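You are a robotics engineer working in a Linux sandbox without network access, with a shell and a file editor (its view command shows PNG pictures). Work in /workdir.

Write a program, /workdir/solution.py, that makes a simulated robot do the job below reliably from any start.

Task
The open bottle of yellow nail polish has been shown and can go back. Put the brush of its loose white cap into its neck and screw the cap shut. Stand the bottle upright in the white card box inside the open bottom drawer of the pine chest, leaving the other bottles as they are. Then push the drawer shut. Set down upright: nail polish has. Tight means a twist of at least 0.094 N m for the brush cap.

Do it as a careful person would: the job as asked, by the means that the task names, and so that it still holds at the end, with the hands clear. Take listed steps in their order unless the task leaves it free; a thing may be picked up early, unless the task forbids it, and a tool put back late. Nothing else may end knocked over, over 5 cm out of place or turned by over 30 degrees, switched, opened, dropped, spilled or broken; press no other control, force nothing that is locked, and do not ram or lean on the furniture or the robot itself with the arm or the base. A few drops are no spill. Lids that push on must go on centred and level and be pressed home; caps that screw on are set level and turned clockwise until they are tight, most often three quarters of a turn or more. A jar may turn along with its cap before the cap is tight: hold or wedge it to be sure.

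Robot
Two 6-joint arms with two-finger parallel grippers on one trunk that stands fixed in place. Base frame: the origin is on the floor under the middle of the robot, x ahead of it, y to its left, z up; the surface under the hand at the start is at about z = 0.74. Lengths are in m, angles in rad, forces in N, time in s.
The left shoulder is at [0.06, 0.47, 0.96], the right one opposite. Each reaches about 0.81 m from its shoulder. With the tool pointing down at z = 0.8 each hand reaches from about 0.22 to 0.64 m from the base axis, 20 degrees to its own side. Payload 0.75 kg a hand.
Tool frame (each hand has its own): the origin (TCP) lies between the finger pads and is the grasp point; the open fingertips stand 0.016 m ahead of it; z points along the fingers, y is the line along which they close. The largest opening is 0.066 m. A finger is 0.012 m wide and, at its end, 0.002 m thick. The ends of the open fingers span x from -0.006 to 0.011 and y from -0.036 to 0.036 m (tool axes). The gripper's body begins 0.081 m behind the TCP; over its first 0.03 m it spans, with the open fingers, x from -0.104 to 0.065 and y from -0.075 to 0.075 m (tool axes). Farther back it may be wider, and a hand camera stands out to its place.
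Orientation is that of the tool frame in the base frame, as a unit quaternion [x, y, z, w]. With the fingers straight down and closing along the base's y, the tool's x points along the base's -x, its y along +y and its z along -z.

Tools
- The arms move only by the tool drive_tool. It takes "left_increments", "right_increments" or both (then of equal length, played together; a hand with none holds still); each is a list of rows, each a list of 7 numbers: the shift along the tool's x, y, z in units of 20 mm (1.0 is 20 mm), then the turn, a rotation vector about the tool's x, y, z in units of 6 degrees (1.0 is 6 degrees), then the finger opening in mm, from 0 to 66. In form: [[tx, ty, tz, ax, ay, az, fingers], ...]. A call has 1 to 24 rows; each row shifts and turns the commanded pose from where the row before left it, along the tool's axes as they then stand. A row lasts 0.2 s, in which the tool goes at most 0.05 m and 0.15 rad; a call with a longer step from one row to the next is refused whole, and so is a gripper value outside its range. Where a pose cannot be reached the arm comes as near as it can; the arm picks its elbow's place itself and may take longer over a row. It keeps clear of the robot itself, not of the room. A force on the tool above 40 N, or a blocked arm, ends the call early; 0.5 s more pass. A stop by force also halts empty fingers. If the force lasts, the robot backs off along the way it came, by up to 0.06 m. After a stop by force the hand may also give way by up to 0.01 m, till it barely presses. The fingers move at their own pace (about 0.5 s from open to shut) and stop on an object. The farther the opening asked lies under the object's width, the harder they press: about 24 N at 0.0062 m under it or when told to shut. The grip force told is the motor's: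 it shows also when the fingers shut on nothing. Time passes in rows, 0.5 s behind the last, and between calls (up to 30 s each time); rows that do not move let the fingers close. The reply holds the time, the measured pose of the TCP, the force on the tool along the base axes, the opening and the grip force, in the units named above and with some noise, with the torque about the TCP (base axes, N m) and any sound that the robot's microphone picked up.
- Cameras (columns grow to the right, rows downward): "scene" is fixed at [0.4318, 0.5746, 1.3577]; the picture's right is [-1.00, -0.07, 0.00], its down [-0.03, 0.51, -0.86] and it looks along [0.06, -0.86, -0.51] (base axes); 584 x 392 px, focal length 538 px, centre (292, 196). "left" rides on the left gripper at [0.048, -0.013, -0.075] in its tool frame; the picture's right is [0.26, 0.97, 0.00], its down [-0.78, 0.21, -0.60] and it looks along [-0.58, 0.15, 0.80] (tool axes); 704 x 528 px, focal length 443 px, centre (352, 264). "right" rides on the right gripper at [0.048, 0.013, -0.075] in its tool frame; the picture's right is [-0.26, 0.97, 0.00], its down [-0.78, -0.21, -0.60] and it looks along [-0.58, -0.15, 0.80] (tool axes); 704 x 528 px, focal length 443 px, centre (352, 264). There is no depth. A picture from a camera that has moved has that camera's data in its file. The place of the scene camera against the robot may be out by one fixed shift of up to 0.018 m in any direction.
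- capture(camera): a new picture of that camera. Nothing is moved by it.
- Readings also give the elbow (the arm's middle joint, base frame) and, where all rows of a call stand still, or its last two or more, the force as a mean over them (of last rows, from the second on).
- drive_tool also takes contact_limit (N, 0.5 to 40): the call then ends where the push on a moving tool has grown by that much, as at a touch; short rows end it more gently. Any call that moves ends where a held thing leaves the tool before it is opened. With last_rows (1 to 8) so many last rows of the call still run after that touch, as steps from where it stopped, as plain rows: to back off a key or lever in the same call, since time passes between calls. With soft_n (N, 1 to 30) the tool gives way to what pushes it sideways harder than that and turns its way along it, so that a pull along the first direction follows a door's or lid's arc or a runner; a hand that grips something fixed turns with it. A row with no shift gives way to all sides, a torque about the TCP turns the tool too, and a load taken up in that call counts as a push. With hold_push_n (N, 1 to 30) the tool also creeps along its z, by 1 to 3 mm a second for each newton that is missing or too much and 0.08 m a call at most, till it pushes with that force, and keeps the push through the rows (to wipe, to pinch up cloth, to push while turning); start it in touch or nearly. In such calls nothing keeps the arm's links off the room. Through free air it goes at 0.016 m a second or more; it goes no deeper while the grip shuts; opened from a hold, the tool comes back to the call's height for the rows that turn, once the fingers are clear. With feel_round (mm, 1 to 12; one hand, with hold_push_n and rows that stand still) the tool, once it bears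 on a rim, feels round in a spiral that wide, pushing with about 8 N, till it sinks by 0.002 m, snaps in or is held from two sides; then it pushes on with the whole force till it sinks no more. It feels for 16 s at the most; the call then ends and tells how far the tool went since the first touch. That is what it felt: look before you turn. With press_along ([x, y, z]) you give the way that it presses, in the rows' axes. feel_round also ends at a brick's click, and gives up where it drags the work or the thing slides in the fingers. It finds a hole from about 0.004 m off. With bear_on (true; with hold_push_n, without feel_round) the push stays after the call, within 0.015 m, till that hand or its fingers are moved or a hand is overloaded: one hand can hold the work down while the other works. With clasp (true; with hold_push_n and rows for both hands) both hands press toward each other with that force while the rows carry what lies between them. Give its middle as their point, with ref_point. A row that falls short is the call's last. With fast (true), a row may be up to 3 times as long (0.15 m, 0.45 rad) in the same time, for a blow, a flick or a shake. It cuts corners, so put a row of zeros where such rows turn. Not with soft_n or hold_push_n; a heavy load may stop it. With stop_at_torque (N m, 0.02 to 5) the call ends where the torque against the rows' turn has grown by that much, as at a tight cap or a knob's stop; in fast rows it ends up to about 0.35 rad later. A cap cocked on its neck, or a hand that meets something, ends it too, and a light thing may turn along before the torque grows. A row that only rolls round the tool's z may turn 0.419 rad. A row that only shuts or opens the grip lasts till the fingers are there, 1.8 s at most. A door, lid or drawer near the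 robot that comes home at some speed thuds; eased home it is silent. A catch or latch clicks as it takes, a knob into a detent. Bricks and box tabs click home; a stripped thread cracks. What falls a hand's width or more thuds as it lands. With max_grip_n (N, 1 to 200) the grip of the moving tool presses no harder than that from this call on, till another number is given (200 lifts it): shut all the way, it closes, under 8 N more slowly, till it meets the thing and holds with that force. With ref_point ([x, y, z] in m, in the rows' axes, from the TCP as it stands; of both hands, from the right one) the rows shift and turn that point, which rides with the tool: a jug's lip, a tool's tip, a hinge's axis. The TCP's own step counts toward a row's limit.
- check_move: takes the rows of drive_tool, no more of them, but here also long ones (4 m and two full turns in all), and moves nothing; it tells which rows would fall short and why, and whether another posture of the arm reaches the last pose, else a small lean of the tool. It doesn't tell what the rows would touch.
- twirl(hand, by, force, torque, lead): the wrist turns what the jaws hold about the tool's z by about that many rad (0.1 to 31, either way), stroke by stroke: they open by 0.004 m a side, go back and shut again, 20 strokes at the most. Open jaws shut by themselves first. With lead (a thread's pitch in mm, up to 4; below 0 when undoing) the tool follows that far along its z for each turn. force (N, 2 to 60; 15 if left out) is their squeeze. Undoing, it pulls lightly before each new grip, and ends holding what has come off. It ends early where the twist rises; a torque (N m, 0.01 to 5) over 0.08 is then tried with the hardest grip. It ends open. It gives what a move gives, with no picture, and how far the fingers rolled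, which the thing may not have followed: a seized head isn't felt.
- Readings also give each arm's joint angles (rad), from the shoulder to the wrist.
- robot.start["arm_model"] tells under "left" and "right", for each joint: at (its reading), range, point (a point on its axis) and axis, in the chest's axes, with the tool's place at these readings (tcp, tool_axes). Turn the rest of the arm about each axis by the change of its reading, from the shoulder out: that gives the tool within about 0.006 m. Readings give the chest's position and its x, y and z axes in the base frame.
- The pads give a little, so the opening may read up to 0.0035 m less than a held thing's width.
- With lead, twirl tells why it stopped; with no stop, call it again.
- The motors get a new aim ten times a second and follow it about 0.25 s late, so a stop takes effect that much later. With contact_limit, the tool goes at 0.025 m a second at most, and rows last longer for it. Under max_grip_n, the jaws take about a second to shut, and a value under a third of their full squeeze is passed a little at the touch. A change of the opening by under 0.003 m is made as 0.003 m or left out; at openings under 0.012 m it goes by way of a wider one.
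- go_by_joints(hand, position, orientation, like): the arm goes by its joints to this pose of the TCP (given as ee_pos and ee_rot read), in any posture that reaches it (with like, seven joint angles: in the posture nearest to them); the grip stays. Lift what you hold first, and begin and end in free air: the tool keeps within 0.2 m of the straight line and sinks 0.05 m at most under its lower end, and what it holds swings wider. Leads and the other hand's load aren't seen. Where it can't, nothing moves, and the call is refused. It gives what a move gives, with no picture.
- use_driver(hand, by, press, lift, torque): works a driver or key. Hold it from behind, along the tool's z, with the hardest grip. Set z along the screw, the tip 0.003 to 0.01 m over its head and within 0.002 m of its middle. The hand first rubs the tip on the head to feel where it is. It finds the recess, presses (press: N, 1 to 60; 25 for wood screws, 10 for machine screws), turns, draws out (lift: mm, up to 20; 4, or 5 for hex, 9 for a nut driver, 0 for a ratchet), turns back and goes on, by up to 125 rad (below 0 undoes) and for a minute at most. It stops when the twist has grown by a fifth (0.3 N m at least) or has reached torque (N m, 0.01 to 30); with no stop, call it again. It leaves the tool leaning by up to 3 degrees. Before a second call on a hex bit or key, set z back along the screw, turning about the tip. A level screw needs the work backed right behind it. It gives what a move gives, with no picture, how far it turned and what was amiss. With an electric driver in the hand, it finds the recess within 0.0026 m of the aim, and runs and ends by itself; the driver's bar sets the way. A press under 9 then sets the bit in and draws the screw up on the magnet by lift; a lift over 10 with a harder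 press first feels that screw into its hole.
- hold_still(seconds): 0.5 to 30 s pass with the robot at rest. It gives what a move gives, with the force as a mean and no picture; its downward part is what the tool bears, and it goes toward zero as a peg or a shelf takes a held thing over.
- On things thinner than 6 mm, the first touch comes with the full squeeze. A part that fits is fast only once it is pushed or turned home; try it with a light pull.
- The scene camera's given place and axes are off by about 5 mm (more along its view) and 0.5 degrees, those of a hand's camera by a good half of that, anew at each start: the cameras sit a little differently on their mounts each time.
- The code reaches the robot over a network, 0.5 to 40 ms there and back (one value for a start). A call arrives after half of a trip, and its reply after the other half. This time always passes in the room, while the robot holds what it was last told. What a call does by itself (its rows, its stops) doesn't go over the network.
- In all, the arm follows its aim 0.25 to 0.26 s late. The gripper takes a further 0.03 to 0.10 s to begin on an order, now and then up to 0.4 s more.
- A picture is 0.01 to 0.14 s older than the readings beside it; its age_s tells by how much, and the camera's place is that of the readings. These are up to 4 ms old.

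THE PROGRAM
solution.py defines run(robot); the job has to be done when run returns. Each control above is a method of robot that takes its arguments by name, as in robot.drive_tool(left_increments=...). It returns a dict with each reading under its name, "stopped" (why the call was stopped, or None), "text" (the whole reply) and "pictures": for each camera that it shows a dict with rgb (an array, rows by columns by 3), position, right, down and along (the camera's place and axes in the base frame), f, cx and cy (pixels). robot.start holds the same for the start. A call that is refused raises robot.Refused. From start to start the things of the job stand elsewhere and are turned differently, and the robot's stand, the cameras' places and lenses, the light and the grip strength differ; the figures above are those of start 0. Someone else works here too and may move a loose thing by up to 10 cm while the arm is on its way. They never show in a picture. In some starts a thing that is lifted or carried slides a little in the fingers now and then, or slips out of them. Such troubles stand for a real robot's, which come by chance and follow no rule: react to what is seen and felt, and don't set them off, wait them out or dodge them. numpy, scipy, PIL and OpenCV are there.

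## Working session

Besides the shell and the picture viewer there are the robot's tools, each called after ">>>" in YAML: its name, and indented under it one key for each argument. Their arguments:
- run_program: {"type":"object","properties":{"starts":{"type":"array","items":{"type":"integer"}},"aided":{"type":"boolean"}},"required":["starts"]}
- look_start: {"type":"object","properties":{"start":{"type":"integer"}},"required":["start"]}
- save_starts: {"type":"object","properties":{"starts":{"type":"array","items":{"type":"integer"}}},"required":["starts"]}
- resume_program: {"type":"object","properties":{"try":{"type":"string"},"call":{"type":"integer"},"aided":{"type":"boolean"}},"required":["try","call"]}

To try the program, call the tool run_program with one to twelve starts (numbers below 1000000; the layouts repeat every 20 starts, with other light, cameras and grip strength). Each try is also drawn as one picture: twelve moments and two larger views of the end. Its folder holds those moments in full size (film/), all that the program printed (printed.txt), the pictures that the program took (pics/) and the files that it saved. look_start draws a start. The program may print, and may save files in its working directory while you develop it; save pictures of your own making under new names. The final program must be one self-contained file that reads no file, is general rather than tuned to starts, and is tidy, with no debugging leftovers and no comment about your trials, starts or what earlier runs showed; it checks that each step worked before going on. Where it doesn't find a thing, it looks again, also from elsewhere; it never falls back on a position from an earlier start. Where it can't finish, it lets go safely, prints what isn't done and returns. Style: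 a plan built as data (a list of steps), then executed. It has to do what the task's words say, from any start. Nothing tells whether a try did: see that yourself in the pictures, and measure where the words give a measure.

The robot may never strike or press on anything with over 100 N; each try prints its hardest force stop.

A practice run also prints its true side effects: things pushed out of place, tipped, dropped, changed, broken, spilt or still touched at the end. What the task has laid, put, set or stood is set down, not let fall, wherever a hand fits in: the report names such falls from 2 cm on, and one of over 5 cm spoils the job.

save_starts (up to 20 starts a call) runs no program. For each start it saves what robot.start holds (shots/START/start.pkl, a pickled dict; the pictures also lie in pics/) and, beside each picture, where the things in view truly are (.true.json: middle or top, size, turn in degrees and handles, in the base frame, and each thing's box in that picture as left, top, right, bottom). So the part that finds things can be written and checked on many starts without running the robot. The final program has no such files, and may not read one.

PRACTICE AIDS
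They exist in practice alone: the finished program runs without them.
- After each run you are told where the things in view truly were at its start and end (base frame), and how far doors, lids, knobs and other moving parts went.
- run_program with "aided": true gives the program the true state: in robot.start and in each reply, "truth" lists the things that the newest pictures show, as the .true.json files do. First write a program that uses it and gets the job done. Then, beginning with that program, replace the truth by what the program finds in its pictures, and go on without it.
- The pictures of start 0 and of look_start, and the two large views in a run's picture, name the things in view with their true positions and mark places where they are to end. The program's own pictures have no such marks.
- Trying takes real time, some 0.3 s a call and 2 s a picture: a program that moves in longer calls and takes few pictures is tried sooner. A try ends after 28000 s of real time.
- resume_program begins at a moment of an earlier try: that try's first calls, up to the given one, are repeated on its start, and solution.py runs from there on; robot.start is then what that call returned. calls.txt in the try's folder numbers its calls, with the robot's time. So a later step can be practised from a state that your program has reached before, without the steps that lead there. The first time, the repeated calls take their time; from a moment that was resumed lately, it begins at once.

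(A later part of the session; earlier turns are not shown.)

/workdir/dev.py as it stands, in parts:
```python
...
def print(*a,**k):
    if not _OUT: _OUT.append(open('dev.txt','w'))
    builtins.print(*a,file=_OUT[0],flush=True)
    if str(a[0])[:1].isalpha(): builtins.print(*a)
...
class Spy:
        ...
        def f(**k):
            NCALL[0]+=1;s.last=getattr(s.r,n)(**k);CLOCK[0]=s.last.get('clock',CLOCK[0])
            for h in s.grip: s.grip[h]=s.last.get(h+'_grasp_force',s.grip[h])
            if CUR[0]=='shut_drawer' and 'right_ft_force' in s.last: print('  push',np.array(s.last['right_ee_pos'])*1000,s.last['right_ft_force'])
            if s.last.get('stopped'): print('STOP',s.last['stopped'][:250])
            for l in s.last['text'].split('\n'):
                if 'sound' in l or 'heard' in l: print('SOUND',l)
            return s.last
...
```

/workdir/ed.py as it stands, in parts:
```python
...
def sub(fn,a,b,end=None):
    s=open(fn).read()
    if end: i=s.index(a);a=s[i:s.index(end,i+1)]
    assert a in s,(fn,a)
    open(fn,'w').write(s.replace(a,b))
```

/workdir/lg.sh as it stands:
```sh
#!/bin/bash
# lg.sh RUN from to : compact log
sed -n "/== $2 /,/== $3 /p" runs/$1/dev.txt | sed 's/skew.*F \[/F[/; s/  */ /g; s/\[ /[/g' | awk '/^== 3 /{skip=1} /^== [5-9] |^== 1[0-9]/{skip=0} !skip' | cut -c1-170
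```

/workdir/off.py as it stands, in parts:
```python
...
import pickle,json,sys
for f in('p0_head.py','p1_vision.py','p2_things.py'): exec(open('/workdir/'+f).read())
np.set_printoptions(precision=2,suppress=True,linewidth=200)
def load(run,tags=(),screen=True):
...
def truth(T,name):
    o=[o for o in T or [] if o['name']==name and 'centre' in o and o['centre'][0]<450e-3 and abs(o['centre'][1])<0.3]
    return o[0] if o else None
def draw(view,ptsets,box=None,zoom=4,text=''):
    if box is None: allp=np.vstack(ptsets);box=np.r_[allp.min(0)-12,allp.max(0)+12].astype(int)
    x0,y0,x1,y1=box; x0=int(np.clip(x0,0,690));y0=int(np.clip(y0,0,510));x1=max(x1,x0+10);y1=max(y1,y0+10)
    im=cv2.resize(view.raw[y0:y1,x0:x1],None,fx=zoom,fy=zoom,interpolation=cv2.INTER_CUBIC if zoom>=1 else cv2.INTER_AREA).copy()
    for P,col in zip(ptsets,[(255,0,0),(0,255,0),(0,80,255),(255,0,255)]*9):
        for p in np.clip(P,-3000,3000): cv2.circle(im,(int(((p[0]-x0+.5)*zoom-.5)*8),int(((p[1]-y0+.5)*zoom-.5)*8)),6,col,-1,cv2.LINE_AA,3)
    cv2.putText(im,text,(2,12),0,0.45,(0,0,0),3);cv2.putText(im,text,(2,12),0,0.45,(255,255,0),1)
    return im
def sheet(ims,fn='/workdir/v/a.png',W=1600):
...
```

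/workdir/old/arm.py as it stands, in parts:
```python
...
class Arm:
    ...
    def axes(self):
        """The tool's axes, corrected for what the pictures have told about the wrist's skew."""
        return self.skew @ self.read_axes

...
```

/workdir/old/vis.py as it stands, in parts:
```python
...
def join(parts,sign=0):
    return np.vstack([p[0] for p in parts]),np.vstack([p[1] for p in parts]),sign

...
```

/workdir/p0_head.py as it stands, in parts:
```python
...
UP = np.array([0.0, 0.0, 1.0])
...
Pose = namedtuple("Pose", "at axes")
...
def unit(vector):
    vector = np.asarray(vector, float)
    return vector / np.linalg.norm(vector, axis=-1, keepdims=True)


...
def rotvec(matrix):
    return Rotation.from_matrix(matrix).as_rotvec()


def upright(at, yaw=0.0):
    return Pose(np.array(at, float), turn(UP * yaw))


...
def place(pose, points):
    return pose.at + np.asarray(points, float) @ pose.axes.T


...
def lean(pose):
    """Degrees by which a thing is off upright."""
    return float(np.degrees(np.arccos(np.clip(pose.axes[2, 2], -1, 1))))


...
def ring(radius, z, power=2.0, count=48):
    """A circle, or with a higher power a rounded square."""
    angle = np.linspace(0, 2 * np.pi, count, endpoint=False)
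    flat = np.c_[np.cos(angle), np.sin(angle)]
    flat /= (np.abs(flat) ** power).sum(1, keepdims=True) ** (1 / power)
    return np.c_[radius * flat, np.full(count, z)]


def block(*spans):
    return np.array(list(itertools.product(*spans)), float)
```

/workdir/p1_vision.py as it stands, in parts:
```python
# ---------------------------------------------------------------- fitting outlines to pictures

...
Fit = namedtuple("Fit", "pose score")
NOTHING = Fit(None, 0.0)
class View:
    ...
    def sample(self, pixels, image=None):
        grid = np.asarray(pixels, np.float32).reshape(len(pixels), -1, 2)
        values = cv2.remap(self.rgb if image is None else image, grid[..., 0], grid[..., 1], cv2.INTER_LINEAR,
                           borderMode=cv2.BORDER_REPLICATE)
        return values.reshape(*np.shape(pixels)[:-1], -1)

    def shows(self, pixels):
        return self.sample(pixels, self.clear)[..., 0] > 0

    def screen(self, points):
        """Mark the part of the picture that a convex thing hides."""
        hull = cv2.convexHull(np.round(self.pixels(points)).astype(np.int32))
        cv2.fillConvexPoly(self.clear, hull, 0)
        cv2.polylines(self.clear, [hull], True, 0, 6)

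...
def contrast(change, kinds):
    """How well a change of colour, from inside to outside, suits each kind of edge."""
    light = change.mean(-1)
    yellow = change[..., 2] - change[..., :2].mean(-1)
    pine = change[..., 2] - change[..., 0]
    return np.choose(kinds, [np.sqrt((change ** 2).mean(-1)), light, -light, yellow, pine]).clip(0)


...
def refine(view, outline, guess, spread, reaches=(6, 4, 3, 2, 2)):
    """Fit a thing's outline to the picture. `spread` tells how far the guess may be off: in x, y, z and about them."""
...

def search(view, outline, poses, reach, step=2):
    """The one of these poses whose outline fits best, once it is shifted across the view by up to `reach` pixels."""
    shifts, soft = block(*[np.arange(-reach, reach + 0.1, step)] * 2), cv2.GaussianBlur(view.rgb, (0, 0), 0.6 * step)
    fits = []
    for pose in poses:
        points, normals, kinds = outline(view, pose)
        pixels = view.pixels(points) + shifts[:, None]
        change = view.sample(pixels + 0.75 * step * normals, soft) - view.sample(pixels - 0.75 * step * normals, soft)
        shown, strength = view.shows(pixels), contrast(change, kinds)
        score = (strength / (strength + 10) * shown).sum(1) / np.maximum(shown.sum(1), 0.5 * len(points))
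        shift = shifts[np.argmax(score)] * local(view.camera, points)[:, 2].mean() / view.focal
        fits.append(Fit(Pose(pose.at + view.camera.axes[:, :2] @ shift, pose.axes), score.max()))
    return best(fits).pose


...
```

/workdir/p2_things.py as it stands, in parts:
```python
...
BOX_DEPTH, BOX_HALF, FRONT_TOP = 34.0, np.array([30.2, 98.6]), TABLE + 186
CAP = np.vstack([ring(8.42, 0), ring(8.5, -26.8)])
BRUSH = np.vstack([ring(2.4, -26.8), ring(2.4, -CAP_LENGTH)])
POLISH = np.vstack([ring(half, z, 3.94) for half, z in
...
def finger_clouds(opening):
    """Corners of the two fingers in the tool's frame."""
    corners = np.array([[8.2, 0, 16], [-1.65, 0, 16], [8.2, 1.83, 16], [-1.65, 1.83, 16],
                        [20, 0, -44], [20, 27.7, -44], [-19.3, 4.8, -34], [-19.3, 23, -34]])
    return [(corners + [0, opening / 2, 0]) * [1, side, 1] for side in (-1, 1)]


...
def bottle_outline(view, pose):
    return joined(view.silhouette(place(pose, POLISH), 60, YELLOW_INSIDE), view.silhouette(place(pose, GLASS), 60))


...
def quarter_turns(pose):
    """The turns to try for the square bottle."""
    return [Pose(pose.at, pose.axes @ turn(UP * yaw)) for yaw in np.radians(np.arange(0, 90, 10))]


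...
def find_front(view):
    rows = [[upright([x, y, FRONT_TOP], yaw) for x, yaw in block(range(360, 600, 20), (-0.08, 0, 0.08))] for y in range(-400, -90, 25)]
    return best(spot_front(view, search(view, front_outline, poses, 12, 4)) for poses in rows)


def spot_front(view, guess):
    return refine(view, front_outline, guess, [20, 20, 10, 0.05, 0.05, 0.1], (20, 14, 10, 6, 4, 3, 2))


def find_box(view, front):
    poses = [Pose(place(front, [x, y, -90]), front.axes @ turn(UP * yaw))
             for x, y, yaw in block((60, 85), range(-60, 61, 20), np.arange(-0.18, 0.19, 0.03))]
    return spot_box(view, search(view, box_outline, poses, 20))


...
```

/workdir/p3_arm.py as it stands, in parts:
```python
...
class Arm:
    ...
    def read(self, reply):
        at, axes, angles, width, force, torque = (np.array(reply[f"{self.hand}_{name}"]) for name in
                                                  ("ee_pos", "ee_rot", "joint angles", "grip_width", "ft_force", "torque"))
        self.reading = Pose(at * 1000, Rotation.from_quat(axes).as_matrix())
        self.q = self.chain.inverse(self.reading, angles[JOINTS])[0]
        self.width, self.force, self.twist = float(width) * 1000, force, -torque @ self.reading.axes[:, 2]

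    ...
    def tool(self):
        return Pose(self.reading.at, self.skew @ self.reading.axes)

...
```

```bash
cd /workdir && python - <<'EOF'
import json
for o in json.load(open('/workdir/shots/0/pics/000_scene.true.json'))['things']: print(json.dumps(o)[:330])
EOF
python - <<'EOF'
from off import *
ims=[]
for r,n in (('022_start111',(11,36,37)),('022_start103',(9,)),('022_start116',(9,)),('022_start105',(14,))):
    for v in load(r):
        if int(v.tag.split('.')[1]) in n: ims.append(draw(v,[f[3] for f in v.e['fits'][:0]],(150,130,550,480),1.3,r+v.tag))
sheet(ims)
EOF
```

```text
{"name": "nail polish bottle", "centre": [0.3, -0.036, 0.765], "size": [0.026, 0.026, 0.05], "yaw": 10.0, "tilt": 0, "foot_top_z": [0.74, 0.79], "box": [392, 309, 413, 342]}
{"name": "bottom drawer", "centre": [0.643, -0.248, 0.831], "handles": [[0.455, -0.248, 0.87]], "moves": "slides", "axis": [-1.0, 0.0, 0.0], "now": 0.253, "shut_open": [0.0, 0.27], "box": [117, 139, 312, 296]}
{"name": "brush cap", "centre": [0.33, 0.0, 0.769], "size": [0.018, 0.018, 0.058], "yaw": -90.0, "tilt": 0, "foot_top_z": [0.74, 0.798], "box": [379, 320, 392, 354]}
{"name": "swatch plate", "centre": [0.45, 0.04, 0.745], "size": [0.085, 0.04, 0.01], "yaw": -90.0, "tilt": 0, "foot_top_z": [0.74, 0.75], "box": [285, 345, 316, 392]}
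{"name": "brush cap", "centre": [0.517, -0.279, 0.84], "size": [0.018, 0.018, 0.058], "yaw": -94.0, "tilt": 0, "foot_top_z": [0.811, 0.869], "box": [270, 180, 279, 198]}
{"name": "buffing block", "centre": [0.53, 0.04, 0.752], "size": [0.09, 0.025, 0.025], "yaw": -86.0, "tilt": 0, "foot_top_z": [0.74, 0.765], "box": [233, 332, 256, 392]}
{"name": "brush cap", "centre": [0.545, -0.271, 0.84], "size": [0.018, 0.018, 0.058], "yaw": -94.0, "tilt": 0, "foot_top_z": [0.811, 0.869], "box": [254, 182, 264, 200]}
{"name": "nail polish bottle", "centre": [0.517, -0.279, 0.827], "size": [0.026, 0.026, 0.05], "yaw": -94.0, "tilt": 0, "foot_top_z": [0.802, 0.852], "box": [267, 195, 278, 217]}
{"name": "brush cap", "centre": [0.545, -0.362, 0.836], "size": [0.017, 0.017, 0.059], "yaw": -60.0, "tilt": 0, "foot_top_z": [0.807, 0.866], "box": [261, 162, 269, 179]}
{"name": "nail polish bottle", "centre": [0.545, -0.271, 0.827], "size": [0.026, 0.026, 0.05], "yaw": -94.0, "tilt": 0, "foot_top_z": [0.802, 0.852], "box": [252, 195, 268, 217]}
{"name": "brush cap", "centre": [0.616, -0.122, 0.843], "size": [0.018, 0.018, 0.072], "yaw": -70.0, "tilt": 0, "foot_top_z": [0.807, 0.879], "box": [197, 220, 208, 225]}
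{"name": "card box", "centre": [0.535, -0.202, 0.818], "size": [0.196, 0.062, 0.036], "yaw": -93.0, "tilt": 0, "foot_top_z": [0.8, 0.836], "box": [240, 191, 275, 227]}
{"name": "brush cap", "centre": [0.601, -0.153, 0.843], "size": [0.018, 0.018, 0.072], "yaw": -105.0, "tilt": 0, "foot_top_z": [0.807, 0.879], "box": [210, 210, 222, 225]}
{"name": "brush cap", "centre": [0.592, -0.266, 0.843], "size": [0.018, 0.018, 0.072], "yaw": -98.0, "tilt": 0, "foot_top_z": [0.807, 0.879], "box": [228, 178, 239, 202]}
{"name": "brush cap", "centre": [0.581, -0.319, 0.833], "size": [0.025, 0.026, 0.051], "yaw": -120.0, "tilt": 0, "foot_top_z": [0.807, 0.858], "box": [237, 174, 251, 191]}
{"name": "brush cap", "centre": [0.589, -0.294, 0.833], "size": [0.025, 0.026, 0.053], "yaw": -50.0, "tilt": 0, "foot_top_z": [0.807, 0.86], "box": [237, 179, 245, 197]}
```

View /workdir/v/a.png

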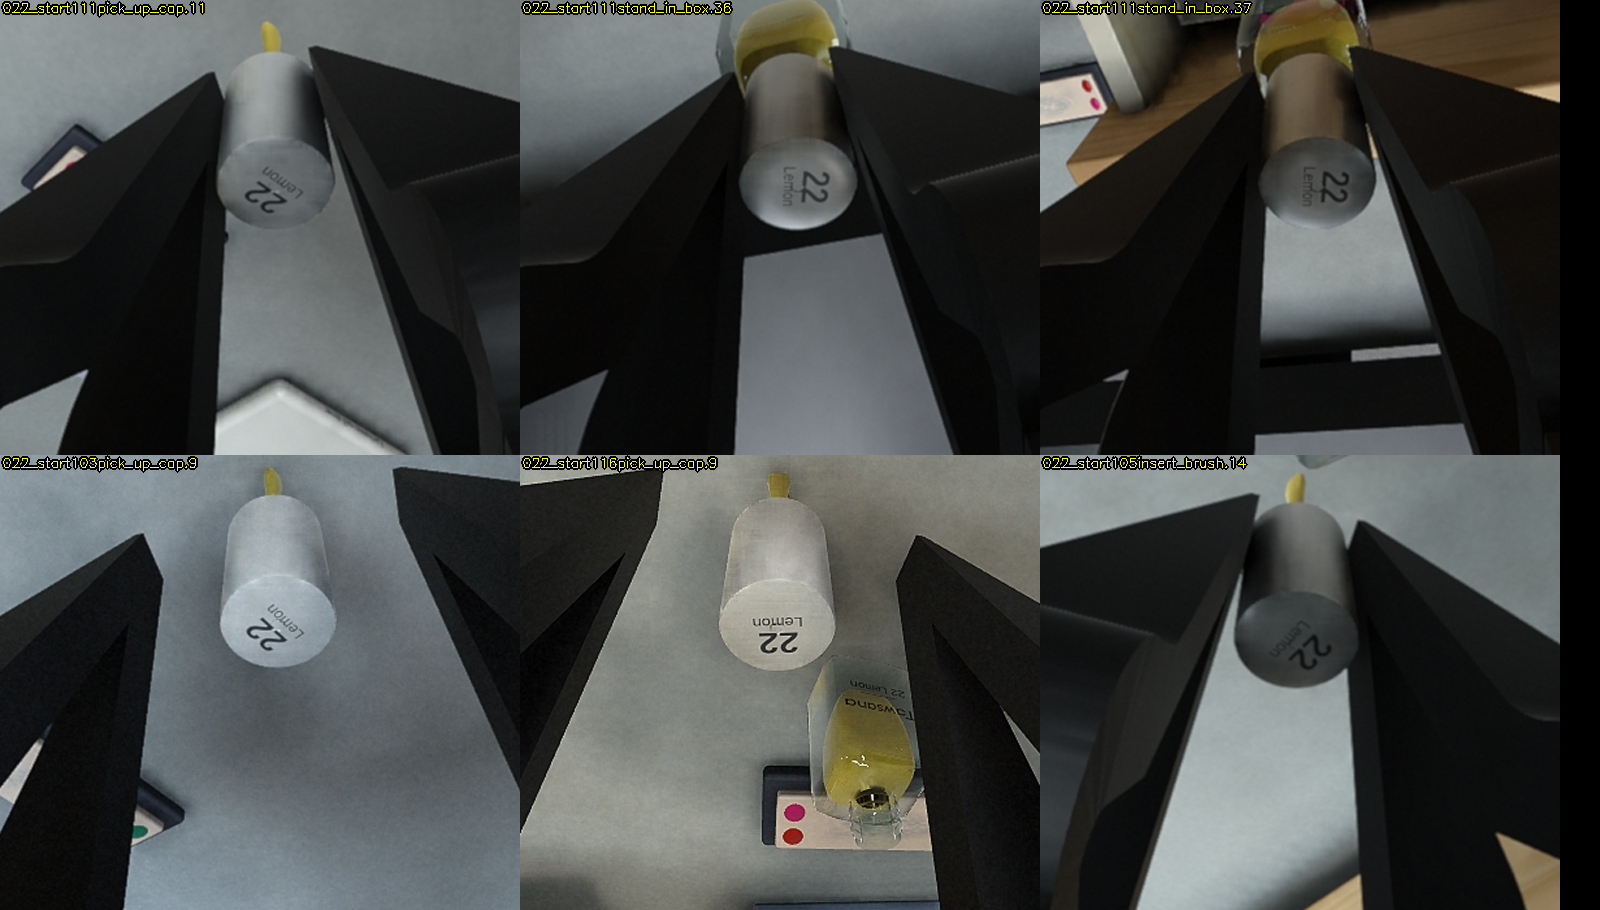

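```bash
cd /workdir && cat ed.py && python - <<'EOF'
from ed import *
sub('p1_vision.py','def search(view','''def search(view, outline, poses, shifts, step=2):
    """Each of the poses, shifted to where its outline fits best within about `step` pixels. The best come first."""
    soft, fits = cv2.GaussianBlur(view.rgb, (0, 0), 0.6 * step), []
    for pose in poses:
        points, normals, kinds = outline(view, pose)
        pixels = view.pixels(points + shifts[:, None])
        change = view.sample(pixels + 0.75 * step * normals, soft) - view.sample(pixels - 0.75 * step * normals, soft)
        shown, strength = view.shows(pixels), contrast(change, kinds)
        score = (strength / (strength + 6) * shown).sum(1) / np.maximum(shown.sum(1), 0.5 * len(points))
        fits.append(Fit(Pose(pose.at + shifts[np.argmax(score)], pose.axes), score.max()))
    return [fit.pose for fit in sorted(fits, key=lambda fit: -fit.score)]


def across(view, at, slack, step):
    """Shifts across the line of sight to a place, `step` pixels apart."""
    ray = at - view.camera.at
    side, spacing = unit(np.cross(ray, view.camera.axes[:, 1])), step * (ray @ view.camera.axes[:, 2]) / view.focal
    grid = block(*[spacing * np.arange(-round(slack / spacing), slack / spacing + 0.5)] * 2)
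    return grid[np.hypot(*grid.T) < slack + spacing] @ [side, unit(np.cross(ray, side))]


def best(fits):
    return max(fits, key=lambda fit: fit.score, default=NOTHING)


def spot(view, outline, guesses, slack, tilt=0.05, twist=0.1, deep=8):
    """Fit a thing that is near one of the guesses: within `slack` of it across the view and `deep` along it."""
    at = guesses[0].at
    ray, distance = unit(at - view.camera.at), np.linalg.norm(at - view.camera.at)
    stride, step = distance ** 2 / (8 * view.focal), max(2, slack * view.focal / distance / 12)
    deeper = stride * np.arange(-round(deep / stride), deep / stride + 0.5)
    poses = search(view, outline, [Pose(guess.at + ray * d, guess.axes) for guess in guesses for d in deeper],
                   across(view, at, slack, step), step)
    if step > 3:
        return spot(view, outline, [Pose(poses[0].at, guess.axes) for guess in guesses], 2 * step * distance / view.focal, tilt, twist, deep)
    return best(refine(view, outline, pose, [slack, slack, slack, tilt, tilt, twist], (4, 4, 3, 2, 2)) for pose in [guesses[0], *poses[:6]])
''','@@@') if 0 else None
s=open('p1_vision.py').read();i=s.index('def search(view')
s=s[:i]+'''def search(view, outline, poses, shifts, step=2):
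    """Each of the poses, shifted to where its outline fits best within about `step` pixels. The best come first."""
    soft, fits = cv2.GaussianBlur(view.rgb, (0, 0), 0.6 * step), []
    for pose in poses:
        points, normals, kinds = outline(view, pose)
        pixels = view.pixels(points + shifts[:, None])
        change = view.sample(pixels + 0.75 * step * normals, soft) - view.sample(pixels - 0.75 * step * normals, soft)
        shown, strength = view.shows(pixels), contrast(change, kinds)
        score = (strength / (strength + 6) * shown).sum(1) / np.maximum(shown.sum(1), 0.5 * len(points))
        fits.append(Fit(Pose(pose.at + shifts[np.argmax(score)], pose.axes), score.max()))
    return [fit.pose for fit in sorted(fits, key=lambda fit: -fit.score)]


def across(view, at, slack, step):
    """Shifts across the line of sight to a place, `step` pixels apart."""
    ray = at - view.camera.at
    side, spacing = unit(np.cross(ray, view.camera.axes[:, 1])), step * np.linalg.norm(ray) / view.focal
    grid = block(*[spacing * np.arange(-round(slack / spacing), slack / spacing + 0.5)] * 2)
    return grid[np.hypot(*grid.T) < slack + spacing] @ [side, unit(np.cross(ray, side))]


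def best(fits):
    return max(fits, key=lambda fit: fit.score, default=NOTHING)


def spot(view, outline, guesses, slack, tilt=0.05, twist=0.1, deep=8):
    """Fit a thing that is near one of the guesses: within `slack` of it across the view and `deep` along it."""
    at = guesses[0].at
    ray, distance = unit(at - view.camera.at), np.linalg.norm(at - view.camera.at)
    stride, step = distance ** 2 / (10 * view.focal), max(2, slack * view.focal / distance / 16)
    deeper = stride * np.arange(-round(deep / stride), deep / stride + 0.5)
    poses = search(view, outline, [Pose(guess.at + ray * d, guess.axes) for guess in guesses for d in deeper],
                   across(view, at, slack, step), step)
    return best(refine(view, outline, pose, [slack, slack, deep, tilt, tilt, twist], (2 * step, 4, 3, 2, 2))
                for pose in [guesses[0], *poses[:6]])
'''
open('p1_vision.py','w').write(s)
s=open('p2_things.py').read();i=s.index('# ------')
s='\n\n'+s[i:]
s=s.replace('ring(8.42, 0), ring(8.5, -26.8)','ring(8.65, 0), ring(8.73, -27.5)').replace('ring(2.4, -26.8)','ring(2.4, -27.5)')
s=s.replace('''    return best(spot_front(view, search(view, front_outline, poses, 12, 4)) for poses in rows)''','''    return best(spot_front(view, search(view, front_outline, poses, block(*[range(-12, 13, 3)] * 2, [0]), 4)[0]) for poses in rows)''')
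s=s.replace('''search(view, box_outline, poses, 20))''','''search(view, box_outline, poses, block(*[range(-13, 14)] * 2, [0]))[0])''')
open('p2_things.py','w').write(s)
EOF
cat > b1.py <<'EOF'
# reference poses for every logged close look (many starts), saved to ref.pkl
from off import *
import glob,os,time
rng=np.random.default_rng(0)
runs=sys.argv[1:];REF=pickle.load(open('ref.pkl','rb')) if os.path.exists('ref.pkl') else {}
for r in runs:
    for v in load(r,screen=False):
        if v.tag.startswith(('find','get')): continue
        F={}
        for f in v.e['fits']:
            if f[0] in('cap','bottle') and (f[0] not in F or f[2]>F[f[0]][2]): F[f[0]]=f
        out={}
        if 'cap' in F:
            g=Pose(*F['cap'][1]);G=[upright(g.at),g]
            fit=spot(v,cap_outline,G,10,.08,1e-4,14);fit=best([fit,spot(v,cap_outline,[fit.pose],3,.08,1e-4,4)]);out['cap']=(tuple(fit.pose),fit.score,F['cap'][2],np.linalg.norm(fit.pose.at-g.at))
            v.screen(place(fit.pose,CAP))
            if v.width<20: v.screen(place(fit.pose,BRUSH))
        if 'bottle' in F:
            for c in finger_clouds(v.width): v.screen(place(v.tool,c))
            g=Pose(*F['bottle'][1])
            fit=spot(v,bottle_outline,quarter_turns(g),15,.02,.1,35 if F['bottle'][2]<.75 else 6);fit=best([fit,spot(v,bottle_outline,[fit.pose],3,.02,.1,6)]);out['bottle']=(tuple(fit.pose),fit.score,F['bottle'][2],np.linalg.norm(fit.pose.at-g.at))
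        REF[r,v.tag]=out
        if any(o[1]<.75 or abs(o[1]-o[2])>.08 for o in out.values()): print(r,v.tag,' '.join('%s new %.2f old %.2f d %.1f'%(k,*o[1:]) for k,o in out.items()),flush=True)
pickle.dump(REF,open('ref.pkl','wb'))
EOF
time python b1.py 020_start2 020_start7 022_start2 022_start103 022_start105 022_start111 022_start115 022_start116
```

```text
import os;os.chdir('/workdir')
def sub(fn,a,b,end=None):
    s=open(fn).read()
    if end: i=s.index(a);a=s[i:s.index(end,i+1)]
    assert a in s,(fn,a)
    open(fn,'w').write(s.replace(a,b))
020_start2 insert_brush.11 cap new 0.87 old 0.86 d 2.3 bottle new 0.13 old 0.12 d 25.0
022_start2 insert_brush.11 cap new 0.82 old 0.82 d 2.3 bottle new 0.89 old 0.44 d 12.0
022_start2 insert_brush.13 cap new 0.82 old 0.79 d 2.2 bottle new 0.87 old 0.53 d 10.0
022_start2 insert_brush.14 cap new 0.85 old 0.83 d 2.2 bottle new 0.95 old 0.39 d 15.6
022_start2 insert_brush.16 cap new 0.83 old 0.83 d 2.2 bottle new 0.85 old 0.53 d 9.9
022_start2 insert_brush.17 cap new 0.86 old 0.85 d 2.3 bottle new 0.96 old 0.38 d 13.7
022_start2 insert_brush.19 cap new 0.86 old 0.86 d 2.3 bottle new 0.87 old 0.52 d 9.2
022_start2 insert_brush.20 cap new 0.87 old 0.87 d 2.3 bottle new 0.93 old 0.30 d 9.0
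022_start103 insert_brush.12 cap new 0.91 old 0.90 d 2.2 bottle new 0.90 old 0.57 d 7.0
022_start103 insert_brush.25 cap new 0.89 old 0.89 d 2.3 bottle new 0.95 old 0.72 d 6.4
022_start103 insert_brush.26 cap new 0.88 old 0.85 d 2.3 bottle new 0.97 old 0.78 d 3.4
022_start103 insert_brush.27 cap new 0.87 old 0.87 d 2.3 bottle new 0.94 old 0.73 d 2.6
022_start103 insert_brush.31 cap new 0.87 old 0.87 d 2.3 bottle new 0.90 old 0.41 d 18.0
022_start103 insert_brush.35 cap new 0.90 old 0.90 d 2.3 bottle new 0.79 old 0.44 d 6.7
022_start105 fetch_bottle.8 bottle new 0.92 old 0.83 d 1.1
022_start105 fetch_bottle.9 bottle new 0.92 old 0.80 d 0.9
022_start105 pick_up_cap.12 cap new 0.73 old 0.72 d 2.1
022_start105 insert_brush.21 cap new 0.86 old 0.86 d 2.1 bottle new 0.93 old 0.85 d 0.4
022_start105 insert_brush.22 cap new 0.90 old 0.89 d 2.1 bottle new 0.91 old 0.81 d 0.2
022_start105 insert_brush.23 cap new 0.79 old 0.39 d 2.5
022_start105 hold_body.32 bottle new 0.26 old 0.18 d 8.0
022_start105 hold_body.34 bottle new 0.25 old 0.21 d 15.4
022_start105 hold_body.36 bottle new 0.25 old 0.20 d 18.1
022_start105 hold_body.38 bottle new 0.27 old 0.21 d 20.0
022_start111 insert_brush.12 cap new 0.90 old 0.90 d 2.3 bottle new 0.93 old 0.47 d 34.2
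022_start111 insert_brush.14 cap new 0.92 old 0.90 d 2.3 bottle new 0.94 old 0.80 d 0.9
022_start111 insert_brush.15 cap new 0.90 old 0.89 d 2.3 bottle new 0.95 old 0.84 d 0.4
022_start111 hold_out.28 cap new 0.87 old 0.86 d 2.2 bottle new 0.72 old 0.72 d 0.6
022_start111 stand_in_box.36 cap new 0.87 old 0.66 d 0.7 bottle new 0.78 old 0.76 d 0.3
022_start111 stand_in_box.37 cap new 0.90 old 0.81 d 1.5
022_start111 stand_in_box.38 cap new 0.80 old 0.67 d 3.3
022_start111 stand_in_box.39 cap new 0.82 old 0.95 d 2.2
022_start111 stand_in_box.40 cap new 0.79 old 0.93 d 2.3
022_start115 insert_brush.28 cap new 0.96 old 0.96 d 2.3 bottle new 0.88 old 0.41 d 21.4
022_start115 insert_brush.32 cap new 0.97 old 0.96 d 2.3 bottle new 0.91 old 0.39 d 19.4
022_start116 insert_brush.11 cap new 0.90 old 0.87 d 2.1 bottle new 0.91 old 0.45 d 11.9
022_start116 insert_brush.19 cap new 0.81 old 0.61 d 2.7 bottle new 0.86 old 0.85 d 0.3
022_start116 pick_up_cap.26 cap new 0.72 old 0.71 d 2.2
022_start116 insert_brush.28 cap new 0.90 old 0.88 d 2.2 bottle new 0.60 old 0.51 d 1.8
022_start116 insert_brush.29 cap new 0.87 old 0.85 d 2.2 bottle new 0.68 old 0.59 d 5.3
022_start116 insert_brush.30 cap new 0.85 old 0.84 d 2.2 bottle new 0.66 old 0.52 d 8.0
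022_start116 insert_brush.31 cap new 0.86 old 0.83 d 2.1 bottle new 0.74 old 0.55 d 11.1
022_start116 insert_brush.32 cap new 0.82 old 0.82 d 2.2 bottle new 0.67 old 0.60 d 2.6
022_start116 insert_brush.33 cap new 0.88 old 0.88 d 2.1 bottle new 0.66 old 0.59 d 1.7
022_start116 insert_brush.34 cap new 0.92 old 0.92 d 2.0 bottle new 0.65 old 0.50 d 4.9
022_start116 insert_brush.38 cap new 0.90 old 0.89 d 2.1 bottle new 0.86 old 0.58 d 14.3
022_start116 insert_brush.39 cap new 0.84 old 0.84 d 2.1 bottle new 0.70 old 0.59 d 7.7
022_start116 insert_brush.40 cap new 0.84 old 0.82 d 2.1 bottle new 0.71 old 0.57 d 3.0
022_start116 insert_brush.41 cap new 0.87 old 0.87 d 2.2 bottle new 0.70 old 0.61 d 1.8
022_start116 insert_brush.42 cap new 0.85 old 0.84 d 2.1 bottle new 0.71 old 0.64 d 1.8
022_start116 insert_brush.43 cap new 0.86 old 0.86 d 2.2 bottle new 0.65 old 0.47 d 2.4
real	2m35.669s
user	2m36.287s
sys	0m3.682s
```

```bash
cd /workdir && cat > shr.py <<'EOF'
# shr.py zoom run:n,n ... draws reference fits
from off import *
REF=pickle.load(open('ref.pkl','rb'));ims=[]
for a in sys.argv[2:]:
    r,n=a.split(':');n=n.split(',')
    for v in load(r):
        if v.tag.split('.')[1] in n:
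            o=REF[r,v.tag];P=[v.pixels({'cap':cap_outline,'bottle':bottle_outline}[k](v,Pose(*f[0]))[0]) for k,f in o.items()]
            ims.append(draw(v,P,None,float(sys.argv[1]),r[-3:]+' '+v.tag[-6:]+' '.join(' %.2f l%.1f'%(f[1],lean(Pose(*f[0]))) for f in o.values())))
sheet(ims)
EOF
python shr.py 2 022_start111:38,39,40 022_start116:26,28,33,42 022_start105:12,23 022_start111:28; ./lg.sh 022_start111 13 14; ./lg.sh 022_start105 8 11 | head -50
```

```text
== 13 stand the bottle in the card box: call 199 t 261.5
 look 36 call 204 r [299.1 0.4 946.9] yaw 180 w 16.8 F[-0.9 -1.9 -0.2] Tz -0.03 G 20 | B[300 -8 911] y0.0 t2 C[300 -8 924] y160.0 t2
 cap 0.66 [298.2 -0. 955.5] rel [-0.9 0.4 -8.6] lean 2.1 yaw -42
 bottle 0.76 [298. 1.7 889.5] rel [-1.2 -1. 57.4] lean 2.0 yaw -1
 settle 12 [2.2 2.1 -1.8] -> [2.1 0.1 3.1] [-4 3 -39 1 -23 -2 -2 6 -1 12 -6 1]
 look 37 call 220 r [538. -179.2 1013.1] yaw 180 w 16.8 F[13.8 8.5 7. ] Tz -0.04 G 21 | B[539 -182 978] y1.0 t6 C[538 -183 991] y161.0 t6
 cap 0.81 [535.8 -179.5 1019.1] rel [-1.9 0.1 -6. ] lean 4.4 yaw -42
 box 0.70 [533.6 -207.8 837.4] rel [-11.8 32.5 174.6] lean 0.3 yaw -5
 box 0.58 [536.8 -208.1 837.3] rel [-8.7 32.8 175. ] lean 0.3 yaw -4
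 settle 12 [1.6 1.7 1. ] -> [1.6 1.2 5.1] [-5 3 -39 3 -23 -3 -2 6 1 12 -6 1]
 look 38 call 235 r [535.3 -188.6 949.5] yaw 180 w 16.8 F[15.6 9.4 4.5] Tz -0.02 G 20 | B[534 -193 915] y0.0 t3 C[534 -193 928] y160.0 t3
 cap 0.67 [531.3 -189.3 955.8] rel [-4.2 0.8 -6.2] lean 5.8 yaw -42
 box 0.58 [534.7 -205.6 835.8] rel [2.6 14.8 114. ] lean 0.3 yaw -4
 settle 12 [1.5 0.5 3.7] -> [3. 1.2 6.5] [-3 1 -39 5 -23 -3 -2 6 1 12 -6 1]
 look 39 call 250 r [536.4 -185.7 899.2] yaw 180 w 16.8 F[20. 12. 2.5] Tz 0.01 G 20 | B[531 -191 866] y0.0 t8 C[533 -191 879] y160.0 t8
 cap 0.95 [537.9 -185.8 908.7] rel [0.2 0.5 -9.6] lean 8.3 yaw -43
 box 0.57 [535.3 -204.4 837.6] rel [7.6 15.9 62. ] lean 0.4 yaw -4
 box 0.56 [535.2 -204.4 837.6] rel [7.6 15.9 62. ] lean 0.4 yaw -4
 settle 10 [2.3 1.4 7.6] -> [0.6 0.4 1.5] [-3 0 -41 5 -23 -3 -1 6 1 12 -6 -1]
 look 40 call 263 r [535.9 -184.4 869.5] yaw 180 w 16.8 F[10.6 7.6 1.7] Tz -0.02 G 20 | 
 cap 0.93 [536.1 -184.7 879. ] rel [0.2 0.4 -9.5] lean 0.5 yaw -43
== 14 see that the bottle stands in the box: call 265 t 356.2
== 8 screw the cap down: call 159 t 209.8
 look 25 call 163 r [326.4 -20.3 863.1] yaw -140 w 43.9 F[-2.4 -6.2 -3. ] Tz 0.01 G 0 | B[319 -35 765] y-124.0 t0 C[319 -35 781] y-100.0 t0
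 cap 0.91 [321.4 -31.3 813.6] rel [-10.8 5.3 49.5] lean 0.7 yaw -0
 bottle 0.95 [320.8 -31.4 742.5] rel [-11.3 4.9 120.6] lean 0.5 yaw 56
 settle 1 [-0.4 -0.1 5.1] -> [-1.2 -0.2 0.4] [-3 4 -43 -5 -16 -2 -3 3 -1 4 -3 5]
 look 26 call 167 r [322.6 -31. 843.4] yaw -140 w 43.9 F[-4.4 -4.9 -2.6] Tz -0.00 G 0 | B[319 -35 765] y-124.0 t0 C[319 -35 781] y-100.0 t0
 cap 0.94 [321.2 -31.5 813.4] rel [-1. -0.7 30. ] lean 0.8 yaw -0
 settle 1 [0.7 -0.5 -0.2] -> [-0.5 0.1 -0.6] [-2 4 -43 -4 -16 -3 -3 3 0 4 -3 5]
 look 27 call 171 r [321.8 -31.4 804.2] yaw -140 w 43.9 F[-4.4 -8.1 -1.1] Tz 0.05 G 0 | B[319 -35 765] y-124.0 t0 C[319 -35 781] y-100.0 t0
 cap 0.96 [320.4 -31.5 812.5] rel [-1.2 -0.8 -8.3] lean 0.7 yaw -0
 settle 2 [-1.4 -0.1 -1.7] -> [-0. -0. 0.3] [-2 4 -43 -4 -16 0 -3 3 0 4 -3 5]
 look 28 call 175 r [320.5 -31.4 802.4] yaw -140 w 43.9 F[-3.8 -7.6 -1.5] Tz -0.04 G 0 | B[319 -35 765] y-124.0 t0 C[319 -35 781] y-100.0 t0
 cap 0.94 [320.5 -31.5 812.3] rel [0. 0.1 -9.9] lean 0.7 yaw -0
 roll lag 2 Tz 0.10 w 16.8 [1.4 3.6 8.5] B[316 -35 765] y-137.0 t1 C[316 -35 779] y-61.0 t1
 look 29 call 182 r [316.2 -30.9 800.7] yaw -100 w 16.8 F[1. 0.3 -0.1] Tz 0.02 G 21 | B[316 -35 765] y-137.0 t1 C[316 -35 779] y-61.0 t1
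 cap 0.84 [316.5 -31.1 810.5] rel [-0.1 0.4 -9.8] lean 0.0 yaw 40
 bottle 0.86 [316.2 -32.2 743.1] rel [-1.3 0.1 57.6] lean 0.6 yaw 43
== 9 lift the bottle: call 182 t 244.4
 look 30 call 185 r [316.3 -31.1 812.7] yaw -100 w 16.8 F[1.9 1.5 -0.9] Tz -0.03 G 21 | B[316 -36 778] y-137.0 t1 C[316 -36 792] y-60.0 t1
 cap 0.84 [316.6 -31.2 822.5] rel [-0.1 0.4 -9.8] lean 0.3 yaw 40
 bottle 0.84 [316.4 -32.7 755.2] rel [-1.3 0.1 57.5] lean 0.9 yaw 43
 settle 0 [0.9 1.2 1.2] -> [0.9 1.2 1.2] [-2 4 -49 -3 -16 0 -3 3 0 5 -3 5]
 look 31 call 190 r [299.6 -1. 949.2] yaw 126 w 16.8 F[-0.3 -0.4 -2.4] Tz 0.01 G 21 | B[297 -3 914] y91.0 t1 C[298 -2 928] y167.0 t1
 cap 0.87 [299.2 -1.2 959.1] rel [-0.1 0.4 -9.9] lean 0.2 yaw -94
 bottle 0.83 [298.7 -0.3 891.8] rel [-1.2 0.1 57.4] lean 0.5 yaw -90
== 10 hold the bottle with the left hand: call 190 t 259.4
 settle 1 [-0.5 0.5 9.9] -> [-0.6 1. -1.6] [-3 6 -39 18 -13 6 -3 7 -4 3 -6 4]
 look 32 call 196 l [299.3 94.7 935.3] yaw 90 w 65.7 F[-1.8 1.6 2. ] Tz -0.01 G 0 | B[298 -2 915] y91.0 t1 C[298 -2 929] y167.0 t1
 bottle 0.18 [298. -32.7 902.1] rel [-33.7 0.3 127.3] lean 4.1 yaw -90
Could not hold the bottle with the left hand: the bottle is not seen where it should be
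== 9 lift the bottle: call 197 t 270.7
 settle 0 [0.7 0.7 -0.2] -> [0.7 0.7 -0.2] [-2 4 -49 -3 -16 0 -3 3 0 5 -3 5]
 look 33 call 203 r [299.9 -0.6 950.9] yaw 126 w 16.8 F[0.1 1.3 -0.4] Tz 0.03 G 21 | B[298 -2 915] y91.0 t1 C[298 -2 929] y167.0 t1
 cap 0.85 [299.5 -0.8 960.8] rel [-0.1 0.4 -9.9] lean 0.4 yaw -94
 bottle 0.79 [299. 0.4 893.2] rel [-1.4 0.2 57.7] lean 0.8 yaw -90
== 10 hold the bottle with the left hand: call 203 t 280.7
 settle 1 [0.4 -0.3 7.6] -> [0.2 -0.5 -0.4] [-3 6 -32 12 -12 5 0 9 -4 2 -5 6]
 look 34 call 209 l [298.8 97. 935.4] yaw 90 w 65.7 F[2.7 -2. -2.4] Tz -0.01 G 0 | B[298 -2 916] y91.0 t1 C[298 -2 930] y167.0 t1
 bottle 0.21 [299.1 -26.2 903.6] rel [-31.4 -1.3 123.3] lean 3.2 yaw -86
Could not hold the bottle with the left hand: the bottle is not seen where it should be
== 9 lift the bottle: call 210 t 291.7
 settle 0 [0.6 0.7 -1.3] -> [0.6 0.7 -1.3] [-2 4 -49 -3 -16 0 -3 3 0 5 -3 5]
 look 35 call 216 r [299.7 -0.5 951.7] yaw 126 w 16.8 F[-0.1 1.1 -0.6] Tz 0.02 G 21 | B[298 -2 916] y91.0 t1 C[298 -2 930] y167.0 t1
 cap 0.83 [299.3 -0.7 961.5] rel [-0.1 0.4 -9.8] lean 0.5 yaw -94
 bottle 0.82 [299. 0.5 894.3] rel [-1.3 0.2 57.4] lean 0.8 yaw -90
== 10 hold the bottle with the left hand: call 216 t 301.8
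 settle 1 [-0.2 0.7 5.8] -> [-1.1 -0.9 0.9] [-4 6 -29 6 -9 7 0 10 -7 2 -5 5]
 look 36 call 222 l [300.1 97.4 935.4] yaw 90 w 65.7 F[0.6 0.7 3.4] Tz -0.02 G 0 | B[298 -2 916] y91.0 t1 C[298 -2 930] y167.0 t1
 bottle 0.20 [300. -25.8 902.2] rel [-35.1 -0.1 122.7] lean 2.1 yaw -90
Could not hold the bottle with the left hand: the bottle is not seen where it should be
```

View /workdir/v/a.png

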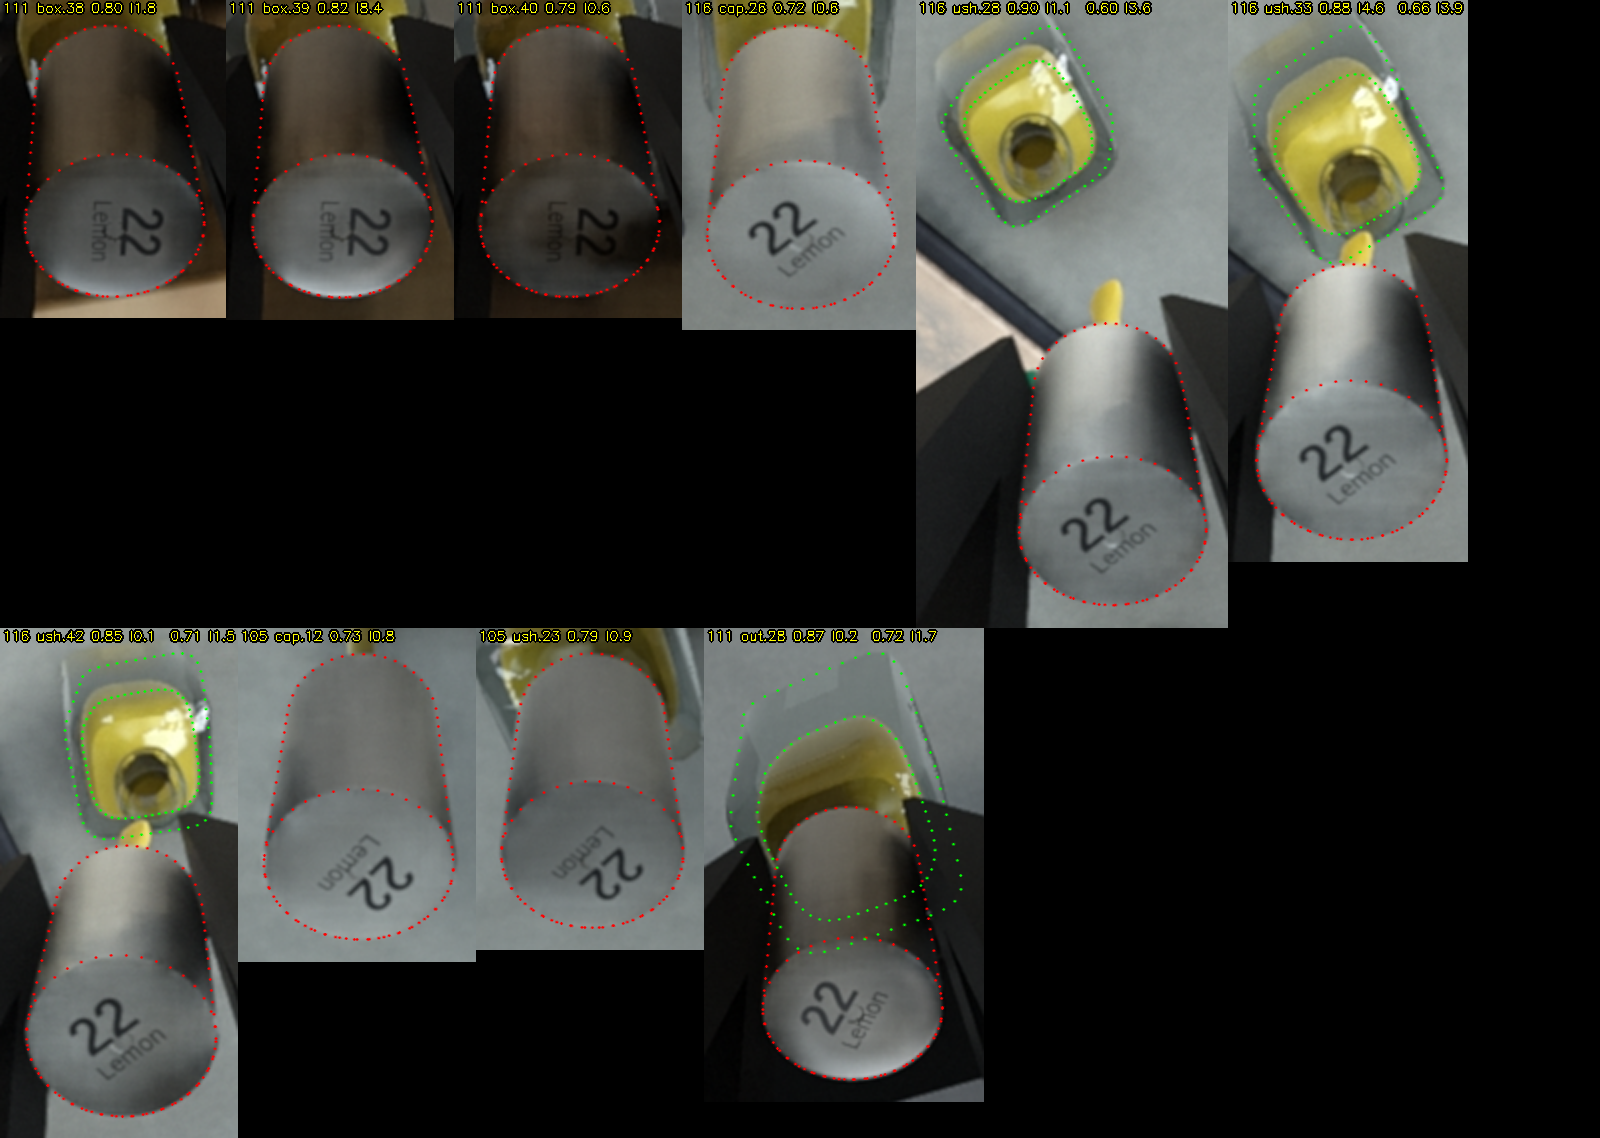

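```bash
cd /workdir && python - <<'EOF'
from off import *
ims=[]
for r,ns in (('022_start105',(32,36)),('022_start111',(29,30))):
  for v in load(r):
    if int(v.tag.split('.')[1]) in ns:
        o=truth(v.truth,'nail polish bottle');g=upright(np.array(o['centre'])*1000-UP*25,np.radians(o['yaw']))
        f=spot(v,bottle_outline,[g],60,.08,.15,25);f=spot(v,bottle_outline,[f.pose],6,.08,.15,15)
        print(v.tag,v.tool.at,g.at,f.pose.at,f.score,np.degrees(rotvec(f.pose.axes@g.axes.T)),v.e['q'],v.e['cam'])
        ims.append(draw(v,[v.pixels(bottle_outline(v,g)[0]),v.pixels(bottle_outline(v,f.pose)[0])],(0,0,704,528),1,v.tag))
sheet(ims,W=1410)
EOF
```

```text
hold_body.32 [299.3  94.7 935.3] [298.  -2. 890.] [349.41  17.77 885.67] 0.7051894025104802 [5.75 2.21 8.69] [ 0.63  0.42  2.3  -0.99 -1.34 -2.8 ] [ 46.98 -11.48 -71.59]
hold_body.36 [300.1  97.4 935.4] [298.  -2. 891.] [350.21  18.17 886.94] 0.7727628041462726 [4.82 1.89 8.64] [ 0.62  0.43  2.31 -0.98 -1.36 -2.82] [ 46.98 -11.48 -71.59]
hold_body.29 [298.6  96.2 931.7] [301.  -8. 887.] [298.31  -6.05 904.38] 0.8472627003987631 [-6.12 -0.98  1.6 ] [ 0.63  0.44  2.31 -0.99 -1.35 -2.81] [ 48.75 -13.51 -77.73]
hold_body.30 [296.1  37.4 925.4] [301.  -8. 887.] [296.28  -6.89 902.29] 0.8256224314371745 [-6.91  1.    2.04] [ 0.77  0.5   2.17 -0.86 -1.25 -2.82] [ 48.75 -13.51 -77.73]
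```

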